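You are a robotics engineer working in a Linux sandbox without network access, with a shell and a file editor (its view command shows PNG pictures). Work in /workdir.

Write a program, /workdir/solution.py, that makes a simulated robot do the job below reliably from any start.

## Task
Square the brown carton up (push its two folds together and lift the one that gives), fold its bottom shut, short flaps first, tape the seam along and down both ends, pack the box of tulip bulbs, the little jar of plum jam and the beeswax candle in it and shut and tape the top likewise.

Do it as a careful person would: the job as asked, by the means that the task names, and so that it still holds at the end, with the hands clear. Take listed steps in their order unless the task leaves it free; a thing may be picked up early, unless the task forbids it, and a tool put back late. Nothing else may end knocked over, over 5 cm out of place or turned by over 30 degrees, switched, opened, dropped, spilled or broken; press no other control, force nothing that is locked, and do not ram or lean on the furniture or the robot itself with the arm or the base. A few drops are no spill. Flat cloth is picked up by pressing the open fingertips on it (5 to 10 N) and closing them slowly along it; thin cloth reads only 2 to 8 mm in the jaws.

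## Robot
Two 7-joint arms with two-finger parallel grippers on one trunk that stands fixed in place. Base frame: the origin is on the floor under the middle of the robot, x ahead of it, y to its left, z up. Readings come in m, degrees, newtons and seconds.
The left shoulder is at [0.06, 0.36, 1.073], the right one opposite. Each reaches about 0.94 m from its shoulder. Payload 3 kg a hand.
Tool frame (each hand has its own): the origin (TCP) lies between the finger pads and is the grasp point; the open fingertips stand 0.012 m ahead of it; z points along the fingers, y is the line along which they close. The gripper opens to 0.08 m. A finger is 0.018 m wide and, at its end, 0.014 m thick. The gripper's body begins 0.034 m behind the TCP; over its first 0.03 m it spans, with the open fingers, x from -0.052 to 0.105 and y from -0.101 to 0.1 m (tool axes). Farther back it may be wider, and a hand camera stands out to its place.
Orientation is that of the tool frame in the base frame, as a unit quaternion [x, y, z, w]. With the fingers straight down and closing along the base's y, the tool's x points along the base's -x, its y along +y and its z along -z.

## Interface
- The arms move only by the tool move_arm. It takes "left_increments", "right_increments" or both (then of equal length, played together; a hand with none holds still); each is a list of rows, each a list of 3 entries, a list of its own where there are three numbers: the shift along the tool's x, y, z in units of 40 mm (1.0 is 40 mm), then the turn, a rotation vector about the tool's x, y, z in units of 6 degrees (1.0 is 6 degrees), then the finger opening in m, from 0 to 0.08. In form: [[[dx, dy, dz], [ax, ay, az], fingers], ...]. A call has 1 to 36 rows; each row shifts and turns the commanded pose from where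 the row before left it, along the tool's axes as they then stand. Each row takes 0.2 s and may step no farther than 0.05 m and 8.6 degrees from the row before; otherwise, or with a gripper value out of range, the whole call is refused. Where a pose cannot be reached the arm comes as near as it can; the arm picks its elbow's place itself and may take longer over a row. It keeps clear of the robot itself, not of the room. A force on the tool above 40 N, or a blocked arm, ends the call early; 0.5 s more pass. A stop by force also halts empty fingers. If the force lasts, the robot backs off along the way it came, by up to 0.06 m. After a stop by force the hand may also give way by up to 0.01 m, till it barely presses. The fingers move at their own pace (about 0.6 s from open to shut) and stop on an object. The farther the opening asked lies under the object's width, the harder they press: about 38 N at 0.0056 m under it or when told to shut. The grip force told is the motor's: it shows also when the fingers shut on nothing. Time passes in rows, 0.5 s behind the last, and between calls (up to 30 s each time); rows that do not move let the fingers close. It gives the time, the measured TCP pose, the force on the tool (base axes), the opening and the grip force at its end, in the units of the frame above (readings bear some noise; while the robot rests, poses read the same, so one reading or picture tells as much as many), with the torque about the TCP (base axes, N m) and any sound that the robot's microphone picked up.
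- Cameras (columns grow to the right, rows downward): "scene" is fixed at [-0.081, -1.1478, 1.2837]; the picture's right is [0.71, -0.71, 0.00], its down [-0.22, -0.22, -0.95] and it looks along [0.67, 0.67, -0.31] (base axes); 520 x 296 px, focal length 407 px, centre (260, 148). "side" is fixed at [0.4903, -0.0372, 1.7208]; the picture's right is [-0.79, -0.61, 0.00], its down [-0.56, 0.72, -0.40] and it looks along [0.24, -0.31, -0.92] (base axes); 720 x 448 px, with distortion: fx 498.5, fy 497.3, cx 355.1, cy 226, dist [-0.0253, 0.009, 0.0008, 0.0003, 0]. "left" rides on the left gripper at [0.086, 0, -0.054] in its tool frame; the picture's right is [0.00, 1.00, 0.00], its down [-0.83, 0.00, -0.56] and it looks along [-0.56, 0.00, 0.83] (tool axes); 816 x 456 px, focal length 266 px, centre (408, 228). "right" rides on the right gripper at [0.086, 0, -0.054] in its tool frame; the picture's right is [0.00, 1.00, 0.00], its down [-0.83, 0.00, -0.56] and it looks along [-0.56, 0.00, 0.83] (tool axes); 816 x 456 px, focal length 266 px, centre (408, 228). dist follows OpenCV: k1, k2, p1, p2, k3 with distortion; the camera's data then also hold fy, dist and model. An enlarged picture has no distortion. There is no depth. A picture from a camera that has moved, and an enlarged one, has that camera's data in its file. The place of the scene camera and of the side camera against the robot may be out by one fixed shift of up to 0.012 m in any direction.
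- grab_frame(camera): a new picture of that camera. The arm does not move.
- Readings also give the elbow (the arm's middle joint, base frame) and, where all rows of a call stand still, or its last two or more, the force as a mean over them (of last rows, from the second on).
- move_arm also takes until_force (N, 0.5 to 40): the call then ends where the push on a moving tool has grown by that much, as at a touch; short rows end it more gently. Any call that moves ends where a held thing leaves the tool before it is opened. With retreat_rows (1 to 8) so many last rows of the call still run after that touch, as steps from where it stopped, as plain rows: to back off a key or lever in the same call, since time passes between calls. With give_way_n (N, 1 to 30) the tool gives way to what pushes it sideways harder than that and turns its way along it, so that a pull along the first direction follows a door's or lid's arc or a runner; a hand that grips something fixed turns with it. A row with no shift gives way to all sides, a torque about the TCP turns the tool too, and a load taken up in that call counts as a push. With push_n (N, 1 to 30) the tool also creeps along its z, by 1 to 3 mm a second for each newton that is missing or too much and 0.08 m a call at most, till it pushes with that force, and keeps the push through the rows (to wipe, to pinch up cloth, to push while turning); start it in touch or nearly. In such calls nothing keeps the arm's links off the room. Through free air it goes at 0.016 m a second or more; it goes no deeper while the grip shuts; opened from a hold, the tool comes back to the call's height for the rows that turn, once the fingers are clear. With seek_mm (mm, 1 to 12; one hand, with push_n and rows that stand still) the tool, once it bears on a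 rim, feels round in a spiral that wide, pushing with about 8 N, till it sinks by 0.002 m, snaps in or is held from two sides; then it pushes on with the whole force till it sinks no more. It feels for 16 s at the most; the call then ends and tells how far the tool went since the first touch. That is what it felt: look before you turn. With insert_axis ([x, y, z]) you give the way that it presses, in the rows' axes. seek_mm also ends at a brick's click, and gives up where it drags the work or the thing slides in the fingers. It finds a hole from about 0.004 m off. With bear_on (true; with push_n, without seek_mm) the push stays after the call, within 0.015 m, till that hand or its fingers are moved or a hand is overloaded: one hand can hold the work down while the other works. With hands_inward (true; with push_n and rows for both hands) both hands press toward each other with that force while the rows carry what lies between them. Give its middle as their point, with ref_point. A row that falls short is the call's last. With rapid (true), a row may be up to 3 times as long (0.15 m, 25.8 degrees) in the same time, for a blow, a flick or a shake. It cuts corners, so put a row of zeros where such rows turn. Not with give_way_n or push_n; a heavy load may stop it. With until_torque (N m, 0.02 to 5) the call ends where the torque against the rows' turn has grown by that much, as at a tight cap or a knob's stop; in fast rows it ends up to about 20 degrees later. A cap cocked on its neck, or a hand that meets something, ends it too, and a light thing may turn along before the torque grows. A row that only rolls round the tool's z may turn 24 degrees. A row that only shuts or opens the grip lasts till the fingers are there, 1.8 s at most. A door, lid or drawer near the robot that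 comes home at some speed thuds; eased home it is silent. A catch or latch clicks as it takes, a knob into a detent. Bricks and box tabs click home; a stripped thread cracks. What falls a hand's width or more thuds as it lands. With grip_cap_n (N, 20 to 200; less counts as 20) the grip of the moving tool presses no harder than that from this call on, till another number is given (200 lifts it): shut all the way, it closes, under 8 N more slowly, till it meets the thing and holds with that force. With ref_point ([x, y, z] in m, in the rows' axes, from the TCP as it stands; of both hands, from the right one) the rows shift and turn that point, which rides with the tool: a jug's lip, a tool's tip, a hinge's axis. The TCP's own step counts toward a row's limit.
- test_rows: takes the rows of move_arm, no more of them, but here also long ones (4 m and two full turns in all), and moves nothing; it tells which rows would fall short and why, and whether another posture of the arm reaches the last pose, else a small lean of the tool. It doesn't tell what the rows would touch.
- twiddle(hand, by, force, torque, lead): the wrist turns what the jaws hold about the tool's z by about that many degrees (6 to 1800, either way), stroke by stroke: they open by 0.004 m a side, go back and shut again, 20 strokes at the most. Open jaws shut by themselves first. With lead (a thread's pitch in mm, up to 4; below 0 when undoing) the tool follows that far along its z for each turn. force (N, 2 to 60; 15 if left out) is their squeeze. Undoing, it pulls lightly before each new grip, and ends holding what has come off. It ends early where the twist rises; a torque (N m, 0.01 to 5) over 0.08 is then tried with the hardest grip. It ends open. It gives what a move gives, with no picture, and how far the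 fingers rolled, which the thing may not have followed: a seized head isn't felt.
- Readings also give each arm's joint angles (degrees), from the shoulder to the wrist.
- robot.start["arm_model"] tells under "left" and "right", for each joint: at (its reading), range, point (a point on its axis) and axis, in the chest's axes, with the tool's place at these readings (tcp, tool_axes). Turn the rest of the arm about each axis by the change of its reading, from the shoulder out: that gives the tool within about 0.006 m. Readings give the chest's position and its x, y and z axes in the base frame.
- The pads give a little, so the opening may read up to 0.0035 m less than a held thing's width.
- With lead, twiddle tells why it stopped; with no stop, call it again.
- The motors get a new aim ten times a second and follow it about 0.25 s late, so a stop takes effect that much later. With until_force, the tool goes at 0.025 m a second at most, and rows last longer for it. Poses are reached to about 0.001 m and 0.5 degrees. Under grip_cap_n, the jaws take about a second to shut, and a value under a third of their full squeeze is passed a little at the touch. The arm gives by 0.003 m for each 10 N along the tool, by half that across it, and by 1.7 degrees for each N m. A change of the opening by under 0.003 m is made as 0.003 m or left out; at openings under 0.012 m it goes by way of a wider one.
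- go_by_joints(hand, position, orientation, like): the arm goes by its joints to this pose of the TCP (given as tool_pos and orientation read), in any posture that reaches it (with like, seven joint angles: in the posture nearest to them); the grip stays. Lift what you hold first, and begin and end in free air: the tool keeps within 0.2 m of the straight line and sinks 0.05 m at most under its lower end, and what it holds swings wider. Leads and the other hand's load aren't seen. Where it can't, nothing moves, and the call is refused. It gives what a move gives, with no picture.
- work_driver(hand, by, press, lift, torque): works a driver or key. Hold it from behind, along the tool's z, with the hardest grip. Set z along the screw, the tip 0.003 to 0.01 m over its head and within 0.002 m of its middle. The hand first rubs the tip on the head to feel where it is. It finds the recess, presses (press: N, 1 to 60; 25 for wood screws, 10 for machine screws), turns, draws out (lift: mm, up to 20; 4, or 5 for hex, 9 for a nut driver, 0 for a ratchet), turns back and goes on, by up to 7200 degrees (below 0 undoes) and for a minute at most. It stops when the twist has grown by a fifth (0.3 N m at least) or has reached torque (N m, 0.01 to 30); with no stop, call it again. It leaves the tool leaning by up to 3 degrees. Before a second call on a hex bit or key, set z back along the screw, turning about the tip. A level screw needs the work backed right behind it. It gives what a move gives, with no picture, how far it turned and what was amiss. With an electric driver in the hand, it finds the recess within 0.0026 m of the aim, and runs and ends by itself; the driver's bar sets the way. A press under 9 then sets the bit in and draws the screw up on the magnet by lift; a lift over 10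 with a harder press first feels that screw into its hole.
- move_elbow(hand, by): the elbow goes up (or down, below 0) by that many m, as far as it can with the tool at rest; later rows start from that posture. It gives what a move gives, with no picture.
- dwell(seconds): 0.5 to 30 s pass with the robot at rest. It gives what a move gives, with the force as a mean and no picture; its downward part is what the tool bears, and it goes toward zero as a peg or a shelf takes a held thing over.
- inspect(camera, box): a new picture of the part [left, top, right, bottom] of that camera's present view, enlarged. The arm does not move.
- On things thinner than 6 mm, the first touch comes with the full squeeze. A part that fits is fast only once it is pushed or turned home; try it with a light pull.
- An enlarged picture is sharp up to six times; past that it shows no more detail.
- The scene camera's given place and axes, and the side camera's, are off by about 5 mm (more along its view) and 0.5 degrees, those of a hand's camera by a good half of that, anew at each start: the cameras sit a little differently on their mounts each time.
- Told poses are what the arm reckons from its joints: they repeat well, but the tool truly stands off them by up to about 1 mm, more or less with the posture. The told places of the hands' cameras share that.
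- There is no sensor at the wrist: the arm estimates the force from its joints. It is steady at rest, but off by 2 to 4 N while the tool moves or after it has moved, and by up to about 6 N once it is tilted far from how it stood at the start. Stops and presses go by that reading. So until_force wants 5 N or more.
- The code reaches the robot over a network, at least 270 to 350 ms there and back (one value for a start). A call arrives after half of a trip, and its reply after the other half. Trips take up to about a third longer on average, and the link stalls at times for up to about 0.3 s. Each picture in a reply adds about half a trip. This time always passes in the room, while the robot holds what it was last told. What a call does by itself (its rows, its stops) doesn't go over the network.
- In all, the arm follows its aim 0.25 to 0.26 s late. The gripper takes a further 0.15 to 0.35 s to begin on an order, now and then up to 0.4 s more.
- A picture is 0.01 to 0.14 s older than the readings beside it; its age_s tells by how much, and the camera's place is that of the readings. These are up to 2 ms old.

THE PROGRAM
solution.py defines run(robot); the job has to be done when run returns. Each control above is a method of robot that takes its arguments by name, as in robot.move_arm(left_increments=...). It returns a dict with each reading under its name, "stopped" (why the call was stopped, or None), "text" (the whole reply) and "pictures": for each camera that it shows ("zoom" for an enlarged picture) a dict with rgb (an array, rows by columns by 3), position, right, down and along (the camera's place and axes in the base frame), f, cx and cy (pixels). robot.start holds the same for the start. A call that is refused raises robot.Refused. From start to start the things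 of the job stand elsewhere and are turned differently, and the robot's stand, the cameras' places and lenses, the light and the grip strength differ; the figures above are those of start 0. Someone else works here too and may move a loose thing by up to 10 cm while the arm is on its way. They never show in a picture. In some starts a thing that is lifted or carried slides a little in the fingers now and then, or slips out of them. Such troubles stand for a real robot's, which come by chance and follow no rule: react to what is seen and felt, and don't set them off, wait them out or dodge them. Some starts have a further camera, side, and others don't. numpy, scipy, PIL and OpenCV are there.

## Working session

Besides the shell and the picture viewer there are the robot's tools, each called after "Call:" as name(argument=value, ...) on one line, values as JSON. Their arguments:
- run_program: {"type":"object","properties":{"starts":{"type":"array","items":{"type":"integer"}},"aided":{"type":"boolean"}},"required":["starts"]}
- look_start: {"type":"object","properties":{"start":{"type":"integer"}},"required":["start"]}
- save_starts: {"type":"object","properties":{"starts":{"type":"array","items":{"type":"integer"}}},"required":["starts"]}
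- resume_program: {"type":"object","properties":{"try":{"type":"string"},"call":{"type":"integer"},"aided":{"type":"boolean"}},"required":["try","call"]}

Start 0 reads:
t: 0.0
left_tool_pos: [0.5188, 0.0179, 1.0462]
left_orientation: [0.0, 1.0, 0.0, 0.0]
left_wrist_force: [0.0, 0.0, 0.0]
left_torque: [0.0, 0.0, 0.0]
left_finger_gap: 0.08
left_gripper_force: 0.0
left_joint angles: [30.2, 5.5, 6.6, 115.4, -0.7, 59.2, 37.2]
left_elbow: [0.1521, 0.295, 1.3799]
right_tool_pos: [0.3611, -0.4106, 1.0559]
right_orientation: [0.0, 1.0, 0.0, 0.0]
right_wrist_force: [0.0, 0.0, 0.0]
right_torque: [0.0, 0.0, 0.0]
right_finger_gap: 0.08
right_gripper_force: 0.0
right_joint angles: [-12.0, -44.8, 2.4, 160.5, 1.9, 64.3, -11.2]
right_elbow: [-0.1001, -0.3219, 1.355]
chest position: [-0.0001, 0.0001, 1.0731]
chest axes: [[1.0, 0.0, 0.0], [0.0, 1.0, 0.0], [0.0, 0.0, 1.0]]
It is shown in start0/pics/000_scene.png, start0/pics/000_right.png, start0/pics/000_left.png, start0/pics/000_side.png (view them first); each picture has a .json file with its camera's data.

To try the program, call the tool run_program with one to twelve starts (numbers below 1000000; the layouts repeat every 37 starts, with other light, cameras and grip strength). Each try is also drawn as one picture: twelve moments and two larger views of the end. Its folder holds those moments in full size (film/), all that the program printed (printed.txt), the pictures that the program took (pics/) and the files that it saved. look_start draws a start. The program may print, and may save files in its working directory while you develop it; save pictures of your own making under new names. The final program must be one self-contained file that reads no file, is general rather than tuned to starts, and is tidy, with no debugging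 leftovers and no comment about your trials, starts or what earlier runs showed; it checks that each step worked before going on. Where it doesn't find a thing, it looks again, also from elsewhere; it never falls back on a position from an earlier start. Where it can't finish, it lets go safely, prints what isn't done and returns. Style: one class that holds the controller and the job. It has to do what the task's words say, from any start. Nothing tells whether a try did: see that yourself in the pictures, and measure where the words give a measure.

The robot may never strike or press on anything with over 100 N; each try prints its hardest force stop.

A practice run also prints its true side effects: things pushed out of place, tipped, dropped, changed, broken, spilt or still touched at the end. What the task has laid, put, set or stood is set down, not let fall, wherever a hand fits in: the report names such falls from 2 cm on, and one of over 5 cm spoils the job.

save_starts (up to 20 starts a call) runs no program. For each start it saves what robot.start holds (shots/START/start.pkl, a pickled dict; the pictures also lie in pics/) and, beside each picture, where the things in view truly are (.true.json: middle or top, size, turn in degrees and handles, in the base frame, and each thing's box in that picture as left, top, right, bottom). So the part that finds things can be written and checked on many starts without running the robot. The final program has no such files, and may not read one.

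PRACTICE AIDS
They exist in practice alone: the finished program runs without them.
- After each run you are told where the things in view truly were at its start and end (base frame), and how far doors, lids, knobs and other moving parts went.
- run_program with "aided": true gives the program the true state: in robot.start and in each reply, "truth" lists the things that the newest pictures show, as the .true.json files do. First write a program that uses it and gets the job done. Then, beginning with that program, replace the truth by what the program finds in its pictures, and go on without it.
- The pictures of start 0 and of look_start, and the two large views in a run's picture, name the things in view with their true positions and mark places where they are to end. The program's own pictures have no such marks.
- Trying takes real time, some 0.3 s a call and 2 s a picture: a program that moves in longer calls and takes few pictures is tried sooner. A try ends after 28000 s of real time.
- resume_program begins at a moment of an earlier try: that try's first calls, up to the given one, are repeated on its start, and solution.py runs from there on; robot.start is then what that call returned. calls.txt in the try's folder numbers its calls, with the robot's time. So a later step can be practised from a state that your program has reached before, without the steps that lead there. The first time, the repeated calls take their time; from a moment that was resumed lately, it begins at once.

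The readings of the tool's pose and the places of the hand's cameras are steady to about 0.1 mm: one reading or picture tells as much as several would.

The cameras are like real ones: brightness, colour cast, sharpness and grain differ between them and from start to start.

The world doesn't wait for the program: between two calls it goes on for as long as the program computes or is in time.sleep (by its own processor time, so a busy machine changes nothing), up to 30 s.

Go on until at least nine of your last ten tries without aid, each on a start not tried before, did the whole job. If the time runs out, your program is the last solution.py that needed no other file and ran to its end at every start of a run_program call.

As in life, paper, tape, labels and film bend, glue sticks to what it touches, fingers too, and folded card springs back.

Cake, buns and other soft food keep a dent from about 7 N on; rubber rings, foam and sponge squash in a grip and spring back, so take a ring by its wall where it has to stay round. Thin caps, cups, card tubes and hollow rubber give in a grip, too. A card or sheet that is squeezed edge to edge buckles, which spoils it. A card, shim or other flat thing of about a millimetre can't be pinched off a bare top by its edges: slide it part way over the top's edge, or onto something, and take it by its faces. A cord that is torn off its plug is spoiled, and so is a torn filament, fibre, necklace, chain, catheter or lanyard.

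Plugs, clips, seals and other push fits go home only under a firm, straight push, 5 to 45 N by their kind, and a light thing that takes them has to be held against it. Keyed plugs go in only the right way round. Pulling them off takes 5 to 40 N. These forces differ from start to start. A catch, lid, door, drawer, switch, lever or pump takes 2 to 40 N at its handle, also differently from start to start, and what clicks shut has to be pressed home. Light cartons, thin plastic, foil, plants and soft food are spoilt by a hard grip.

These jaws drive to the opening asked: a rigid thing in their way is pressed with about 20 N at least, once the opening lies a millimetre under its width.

```bash
cd /workdir; ls -laR . | head -100; nproc; free -g; python3 -V; pip list 2>/dev/null
```

```text
.:
total 16
drwxr-xr-x  4 agent agent 4096 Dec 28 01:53 .
drwxr-xr-x 22 root  root  4096 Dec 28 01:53 ..
drwxr-xr-x  2 agent agent 4096 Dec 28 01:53 pics
drwxr-xr-x  3 agent agent 4096 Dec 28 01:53 start0

./pics:
total 8
drwxr-xr-x 2 agent agent 4096 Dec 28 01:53 .
drwxr-xr-x 4 agent agent 4096 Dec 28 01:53 ..

./start0:
total 12
drwxr-xr-x 3 agent agent 4096 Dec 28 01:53 .
drwxr-xr-x 4 agent agent 4096 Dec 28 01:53 ..
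drwxr-xr-x 2 agent agent 4096 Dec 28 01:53 pics

./start0/pics:
total 1744
drwxr-xr-x 2 agent agent   4096 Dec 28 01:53 .
drwxr-xr-x 3 agent agent   4096 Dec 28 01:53 ..
-rw-r--r-- 1 agent agent    196 Jan  1  1970 000_left.json
-rw-r--r-- 1 agent agent 569168 Jan  1  1970 000_left.png
-rw-r--r-- 1 agent agent    196 Jan  1  1970 000_right.json
-rw-r--r-- 1 agent agent 458679 Jan  1  1970 000_right.png
-rw-r--r-- 1 agent agent    199 Jan  1  1970 000_scene.json
-rw-r--r-- 1 agent agent 261192 Jan  1  1970 000_scene.png
-rw-r--r-- 1 agent agent    273 Jan  1  1970 000_side.json
-rw-r--r-- 1 agent agent 468252 Jan  1  1970 000_side.png
2
               total        used        free      shared  buff/cache   available
Mem:               3           0           3           0           0           3
Swap:              0           0           0
Python 3.13.15
```

View /workdir/start0/pics/000_scene.png

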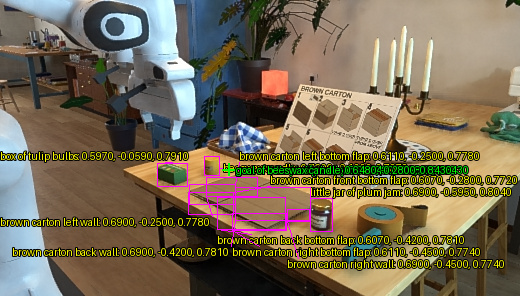

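View /workdir/start0/pics/000_side.png

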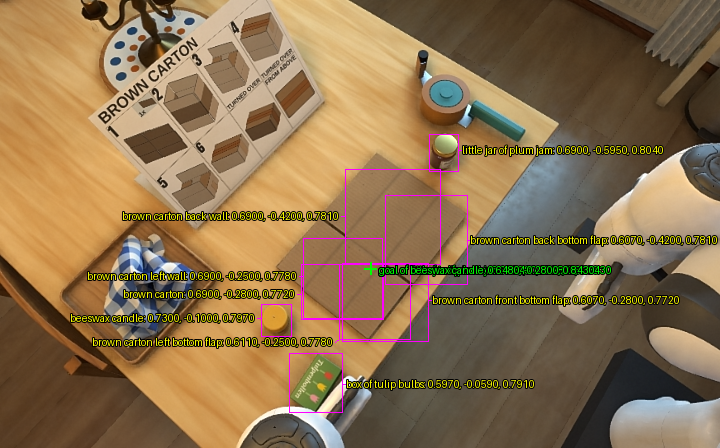

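View /workdir/start0/pics/000_left.png

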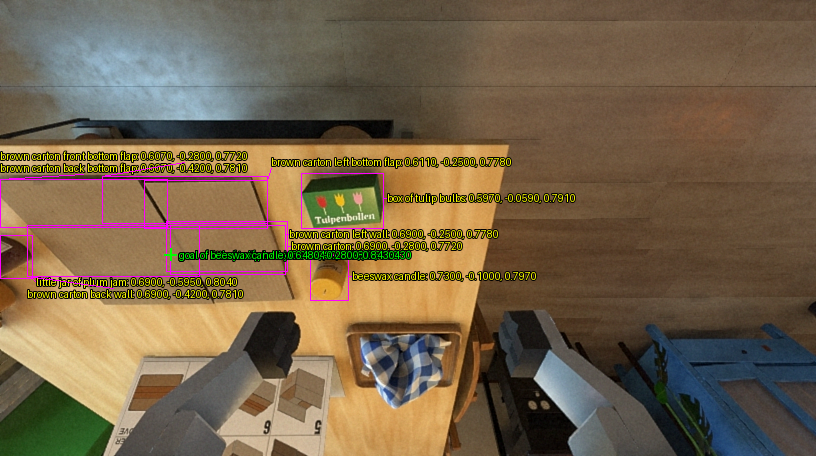

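View /workdir/start0/pics/000_right.png

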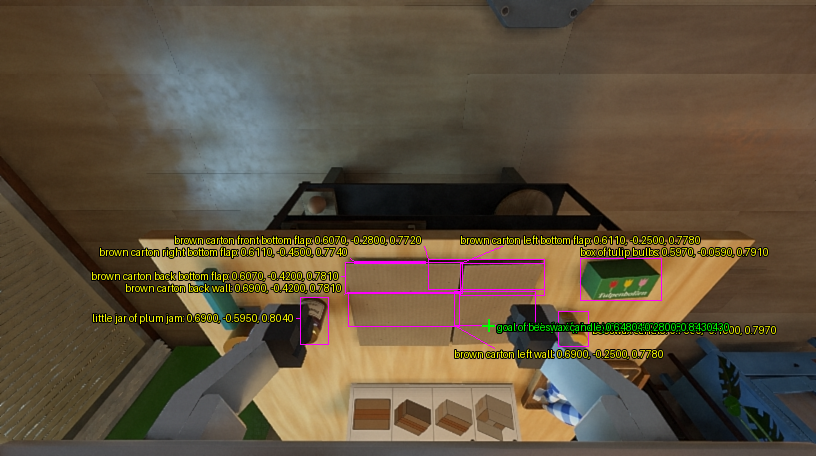

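Call:
save_starts(starts=[0,1,2,3,4,5,6,7,8,9,10,11,12,13,14,15,16,17,18,19])

```text
shots/0: start.pkl, pics/000_scene.true.json, pics/000_right.true.json, pics/000_left.true.json, pics/000_side.true.json
shots/1: start.pkl, pics/000_scene.true.json, pics/000_right.true.json, pics/000_left.true.json, pics/000_side.true.json
shots/2: start.pkl, pics/000_scene.true.json, pics/000_right.true.json, pics/000_left.true.json, pics/000_side.true.json
shots/3: start.pkl, pics/000_scene.true.json, pics/000_right.true.json, pics/000_left.true.json, pics/000_side.true.json
shots/4: start.pkl, pics/000_scene.true.json, pics/000_right.true.json, pics/000_left.true.json, pics/000_side.true.json
shots/5: start.pkl, pics/000_scene.true.json, pics/000_right.true.json, pics/000_left.true.json, pics/000_side.true.json
shots/6: start.pkl, pics/000_scene.true.json, pics/000_right.true.json, pics/000_left.true.json, pics/000_side.true.json
shots/7: start.pkl, pics/000_scene.true.json, pics/000_right.true.json, pics/000_left.true.json, pics/000_side.true.json
shots/8: start.pkl, pics/000_scene.true.json, pics/000_right.true.json, pics/000_left.true.json, pics/000_side.true.json
shots/9: start.pkl, pics/000_scene.true.json, pics/000_right.true.json, pics/000_left.true.json, pics/000_side.true.json
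shots/10: start.pkl, pics/000_scene.true.json, pics/000_right.true.json, pics/000_left.true.json, pics/000_side.true.json
shots/11: start.pkl, pics/000_scene.true.json, pics/000_right.true.json, pics/000_left.true.json, pics/000_side.true.json
shots/12: start.pkl, pics/000_scene.true.json, pics/000_right.true.json, pics/000_left.true.json, pics/000_side.true.json
shots/13: start.pkl, pics/000_scene.true.json, pics/000_right.true.json, pics/000_left.true.json, pics/000_side.true.json
shots/14: start.pkl, pics/000_scene.true.json, pics/000_right.true.json, pics/000_left.true.json, pics/000_side.true.json
shots/15: start.pkl, pics/000_scene.true.json, pics/000_right.true.json, pics/000_left.true.json, pics/000_side.true.json
shots/16: start.pkl, pics/000_scene.true.json, pics/000_right.true.json, pics/000_left.true.json, pics/000_side.true.json
shots/17: start.pkl, pics/000_scene.true.json, pics/000_right.true.json, pics/000_left.true.json, pics/000_side.true.json
shots/18: start.pkl, pics/000_scene.true.json, pics/000_right.true.json, pics/000_left.true.json, pics/000_side.true.json
shots/19: start.pkl, pics/000_scene.true.json, pics/000_right.true.json, pics/000_left.true.json, pics/000_side.true.json
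```

```bash
cd /workdir; cat start0/pics/*.json; python3 -c "
import numpy, scipy, PIL, cv2; print(numpy.__version__, scipy.__version__, PIL.__version__, cv2.__version__)
import pkgutil; print([m.name for m in pkgutil.iter_modules() if 'site-packages' in str(m.module_finder)])"; which gcc g++
```

```text
{"position": [0.4341, 0.0181, 1.1006], "right": [0.0002, 1.0, -0.0019], "down": [0.8276, 0.0009, 0.5612], "along": [0.5612, -0.0018, -0.8276], "f": 266.0, "cx": 408.0, "cy": 228.0, "age_s": 0.022}{"position": [0.275, -0.4103, 1.1103], "right": [-0.0003, 1.0, -0.0013], "down": [0.8278, 0.001, 0.5611], "along": [0.5611, -0.0008, -0.8278], "f": 266.0, "cx": 408.0, "cy": 228.0, "age_s": 0.035}{"position": [-0.081, -1.1478, 1.2837], "right": [0.7079, -0.7063, 0.0], "down": [-0.2199, -0.2204, -0.9503], "along": [0.6712, 0.6727, -0.3113], "f": 406.6, "cx": 260.0, "cy": 148.0, "age_s": 0.055}{"position": [0.4903, -0.0372, 1.7208], "right": [-0.7886, -0.6149, 0.0], "down": [-0.5644, 0.7239, -0.3968], "along": [0.244, -0.313, -0.9179], "f": 498.5, "cx": 355.1, "cy": 226.0, "fy": 497.3, "dist": [-0.0253, 0.009, 0.0008, 0.0003, 0], "model": "radial", "age_s": 0.1}2.3.5 1.16.1 12.3.0 4.12.0
['OpenGL', 'PIL', 'absl', 'etils', 'fsspec', 'glfw', 'importlib_resources', 'mujoco', 'numpy', 'scipy', 'typing_extensions', 'zipp']which: no gcc in (/usr/local/sbin:/usr/local/bin:/usr/sbin:/usr/bin:/sbin:/bin)
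which: no g++ in (/usr/local/sbin:/usr/local/bin:/usr/sbin:/usr/bin:/sbin:/bin)
```

Call:
save_starts(starts=[20,21,22,23,24,25,26,27,28,29,30,31,32,33,34,35,36])

```text
shots/20: start.pkl, pics/000_scene.true.json, pics/000_right.true.json, pics/000_left.true.json, pics/000_side.true.json
shots/21: start.pkl, pics/000_scene.true.json, pics/000_right.true.json, pics/000_left.true.json, pics/000_side.true.json
shots/22: start.pkl, pics/000_scene.true.json, pics/000_right.true.json, pics/000_left.true.json, pics/000_side.true.json
shots/23: start.pkl, pics/000_scene.true.json, pics/000_right.true.json, pics/000_left.true.json, pics/000_side.true.json
shots/24: start.pkl, pics/000_scene.true.json, pics/000_right.true.json, pics/000_left.true.json, pics/000_side.true.json
shots/25: start.pkl, pics/000_scene.true.json, pics/000_right.true.json, pics/000_left.true.json, pics/000_side.true.json
shots/26: start.pkl, pics/000_scene.true.json, pics/000_right.true.json, pics/000_left.true.json, pics/000_side.true.json
shots/27: start.pkl, pics/000_scene.true.json, pics/000_right.true.json, pics/000_left.true.json, pics/000_side.true.json
shots/28: start.pkl, pics/000_scene.true.json, pics/000_right.true.json, pics/000_left.true.json, pics/000_side.true.json
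shots/29: start.pkl, pics/000_scene.true.json, pics/000_right.true.json, pics/000_left.true.json, pics/000_side.true.json
shots/30: start.pkl, pics/000_scene.true.json, pics/000_right.true.json, pics/000_left.true.json, pics/000_side.true.json
shots/31: start.pkl, pics/000_scene.true.json, pics/000_right.true.json, pics/000_left.true.json, pics/000_side.true.json
shots/32: start.pkl, pics/000_scene.true.json, pics/000_right.true.json, pics/000_left.true.json, pics/000_side.true.json
shots/33: start.pkl, pics/000_scene.true.json, pics/000_right.true.json, pics/000_left.true.json, pics/000_side.true.json
shots/34: start.pkl, pics/000_scene.true.json, pics/000_right.true.json, pics/000_left.true.json, pics/000_side.true.json
shots/35: start.pkl, pics/000_scene.true.json, pics/000_right.true.json, pics/000_left.true.json, pics/000_side.true.json
shots/36: start.pkl, pics/000_scene.true.json, pics/000_right.true.json, pics/000_left.true.json, pics/000_side.true.json
```

```bash
cd /workdir; ls -R shots/0; cat shots/0/pics/000_side.true.json; echo; python3 -c "
import pickle
s=pickle.load(open('shots/0/start.pkl','rb'))
for k,v in s.items():
    if k=='pictures':
        for c,p in v.items(): print(c,{a:(b if a!='rgb' else b.shape) for a,b in p.items()})
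    else: print(k,v)
"
```

```text
shots/0:
pics
start.pkl

shots/0/pics:
000_left.json
000_left.png
000_left.true.json
000_right.json
000_right.png
000_right.true.json
000_scene.json
000_scene.png
000_scene.true.json
000_side.json
000_side.png
000_side.true.json
{"time_s": 0.0, "things": [{"name": "brown carton", "centre": [0.69, -0.28, 0.772], "size": [0.2, 0.096, 0.004], "yaw": -90.0, "tilt": 0, "foot_top_z": [0.77, 0.773], "box": [301, 264, 383, 319]}, {"name": "box of tulip bulbs", "centre": [0.597, -0.059, 0.791], "size": [0.09, 0.052, 0.042], "yaw": 96.0, "tilt": 0, "foot_top_z": [0.77, 0.812], "box": [289, 353, 342, 412]}, {"name": "brown carton inside", "top": [0.648, -0.28, 0.843], "size": [0.188, 0.128], "yaw": -90.0}, {"name": "little jar of plum jam", "centre": [0.69, -0.595, 0.804], "size": [0.054, 0.054, 0.068], "yaw": -90.0, "tilt": 0, "foot_top_z": [0.77, 0.838], "box": [429, 134, 458, 171]}, {"name": "beeswax candle", "centre": [0.73, -0.1, 0.797], "size": [0.048, 0.048, 0.054], "yaw": -90.0, "tilt": 0, "foot_top_z": [0.77, 0.824], "box": [261, 304, 291, 336]}, {"name": "brown carton back bottom flap", "centre": [0.607, -0.42, 0.781], "handles": [[0.579, -0.452, 0.781]], "moves": "turns", "axis": [0.0, -1.0, 0.0], "pivot": [0.642, -0.42, 0.781], "now": 0.0, "shut_open": [90.0, 0.0], "box": [385, 195, 467, 284]}, {"name": "brown carton right bottom flap", "centre": [0.611, -0.45, 0.774], "handles": [[0.583, -0.428, 0.773]], "moves": "turns", "axis": [0.0, 1.0, -0.03], "pivot": [0.646, -0.45, 0.774], "now": -0.0, "shut_open": [90.0, 0.0]}, {"name": "brown carton left bottom flap", "centre": [0.611, -0.25, 0.778], "handles": [[0.583, -0.272, 0.779]], "moves": "turns", "axis": [0.0, -1.0, 0.03], "pivot": [0.646, -0.25, 0.778], "now": 0.0, "shut_open": [90.0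, 0.0], "box": [339, 264, 410, 339]}, {"name": "brown carton front bottom flap", "centre": [0.607, -0.28, 0.772], "handles": [[0.579, -0.248, 0.772]], "moves": "turns", "axis": [0.0, 1.0, 0.0], "pivot": [0.642, -0.28, 0.772], "now": 0.0, "shut_open": [90.0, 0.0], "box": [342, 263, 428, 341]}, {"name": "brown carton left wall", "centre": [0.69, -0.25, 0.778], "moves": "turns", "axis": [-1.0, 0.0, 0.0], "pivot": [0.69, -0.32, 0.779], "now": 2.0, "shut_open": [90.0, 0.0], "box": [303, 238, 382, 318]}, {"name": "brown carton back wall", "centre": [0.69, -0.42, 0.781], "moves": "turns", "axis": [-1.0, 0.0, 0.0], "pivot": [0.69, -0.52, 0.779], "now": 178.0, "shut_open": [90.0, 0.0], "box": [345, 169, 440, 264]}, {"name": "brown carton right wall", "centre": [0.69, -0.45, 0.774], "moves": "turns", "axis": [-1.0, 0.0, 0.0], "pivot": [0.69, -0.38, 0.773], "now": 2.0, "shut_open": [90.0, 0.0]}]}
stopped None
text t: 0.0
left_tool_pos: [0.5188, 0.0179, 1.0462]
left_orientation: [0.0, 1.0, 0.0, 0.0]
left_wrist_force: [0.0, 0.0, 0.0]
left_torque: [0.0, 0.0, 0.0]
left_finger_gap: 0.08
left_gripper_force: 0.0
left_joint angles: [30.2, 5.5, 6.6, 115.4, -0.7, 59.2, 37.2]
left_elbow: [0.1521, 0.295, 1.3799]
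right_tool_pos: [0.3611, -0.4106, 1.0559]
right_orientation: [0.0, 1.0, 0.0, 0.0]
right_wrist_force: [0.0, 0.0, 0.0]
right_torque: [0.0, 0.0, 0.0]
right_finger_gap: 0.08
right_gripper_force: 0.0
right_joint angles: [-12.0, -44.8, 2.4, 160.5, 1.9, 64.3, -11.2]
right_elbow: [-0.1001, -0.3219, 1.355]
chest position: [-0.0001, 0.0001, 1.0731]
chest axes: [[1.0, 0.0, 0.0], [0.0, 1.0, 0.0], [0.0, 0.0, 1.0]]
t 0.0
left_tool_pos [0.5188, 0.0179, 1.0462]
left_orientation [0.0, 1.0, 0.0, 0.0]
left_wrist_force [0.0, 0.0, 0.0]
left_torque [0.0, 0.0, 0.0]
left_finger_gap 0.08
left_gripper_force 0.0
left_joint angles [30.2, 5.5, 6.6, 115.4, -0.7, 59.2, 37.2]
left_elbow [0.1521, 0.295, 1.3799]
right_tool_pos [0.3611, -0.4106, 1.0559]
right_orientation [0.0, 1.0, 0.0, 0.0]
right_wrist_force [0.0, 0.0, 0.0]
right_torque [0.0, 0.0, 0.0]
right_finger_gap 0.08
right_gripper_force 0.0
right_joint angles [-12.0, -44.8, 2.4, 160.5, 1.9, 64.3, -11.2]
right_elbow [-0.1001, -0.3219, 1.355]
chest position [-0.0001, 0.0001, 1.0731]
chest axes [[1.0, 0.0, 0.0], [0.0, 1.0, 0.0], [0.0, 0.0, 1.0]]
scene {'position': array([-0.081 , -1.1478,  1.2837]), 'right': array([ 0.7079, -0.7063,  0.    ]), 'down': array([-0.2199, -0.2204, -0.9503]), 'along': array([ 0.6712,  0.6727, -0.3113]), 'f': 406.6, 'cx': 260.0, 'cy': 148.0, 'age_s': 0.055, 'rgb': (296, 520, 3)}
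right {'position': array([ 0.275 , -0.4103,  1.1103]), 'right': array([-3.0e-04,  1.0e+00, -1.3e-03]), 'down': array([0.8278, 0.001 , 0.5611]), 'along': array([ 5.611e-01, -8.000e-04, -8.278e-01]), 'f': 266.0, 'cx': 408.0, 'cy': 228.0, 'age_s': 0.035, 'rgb': (456, 816, 3)}
left {'position': array([0.4341, 0.0181, 1.1006]), 'right': array([ 2.0e-04,  1.0e+00, -1.9e-03]), 'down': array([0.8276, 0.0009, 0.5612]), 'along': array([ 0.5612, -0.0018, -0.8276]), 'f': 266.0, 'cx': 408.0, 'cy': 228.0, 'age_s': 0.022, 'rgb': (456, 816, 3)}
side {'position': array([ 0.4903, -0.0372,  1.7208]), 'right': array([-0.7886, -0.6149,  0.    ]), 'down': array([-0.5644,  0.7239, -0.3968]), 'along': array([ 0.244 , -0.313 , -0.9179]), 'f': 498.5, 'cx': 355.1, 'cy': 226.0, 'fy': 497.3, 'dist': array([-0.0253,  0.009 ,  0.0008,  0.0003,  0.    ]), 'model': 'radial', 'age_s': 0.1, 'rgb': (448, 720, 3)}
arm_model {'left': {'at': [30.22, 5.54, 6.64, 115.36, -0.71, 59.15, 37.19], 'range': [[-164.0, 164.0], [-99.0, 99.0], [-164.0, 164.0], [6.0, 174.0], [-164.0, 164.0], [-33.0, 179.0], [-209.0, 119.0]], 'point': [[0.06, 0.36, 0.0], [0.06, 0.36, 0.0], [0.0863, 0.3447, 0.3145], [0.152, 0.2954, 0.3066], [0.4489, 0.0713, 0.1805], [0.4489, 0.0713, 0.1805], [0.5189, 0.018, 0.0735]], 'axis': [[0.0, 0.0, -1.0], [0.5033, 0.8641, 0.0], [-0.0833, 0.0485, -0.9953], [0.5994, 0.8003, -0.0112], [-0.6837, 0.5192, 0.5129], [0.6046, 0.7965, -0.0005], [0.0004, 0.0002, 1.0]], 'slides': [False, False, False, False, False, False, False], 'tcp': [0.5189, 0.018, -0.0265], 'tool_axes': [[-1.0, 0.0001, 0.0004], [0.0001, 1.0, -0.0002], [-0.0004, -0.0002, -1.0]]}, 'right': {'at': [-12.04, -44.81, 2.38, 160.52, 1.87, 64.32, -11.19], 'range': [[-164.0, 164.0], [-99.0, 99.0], [-164.0, 164.0], [6.0, 174.0], [-164.0, 164.0], [-33.0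, 179.0], [-209.0, 119.0]], 'point': [[0.06, -0.36, 0.0], [0.06, -0.36, 0.0], [-0.1578, -0.3136, 0.2242], [-0.0999, -0.3224, 0.2823], [0.2752, -0.3936, 0.1899], [0.2752, -0.3936, 0.1899], [0.3614, -0.4106, 0.0828]], 'axis': [[0.0, 0.0, 1.0], [0.2085, 0.978, 0.0], [-0.6892, 0.147, 0.7095], [0.1795, 0.9833, -0.0293], [0.8839, -0.1743, -0.4341], [0.1935, 0.9811, 0.0002], [-0.0008, 0.0003, -1.0]], 'slides': [False, False, False, False, False, False, False], 'tcp': [0.3613, -0.4106, -0.0172], 'tool_axes': [[-1.0, -0.0005, 0.0008], [-0.0005, 1.0, 0.0003], [-0.0008, 0.0003, -1.0]]}}
```

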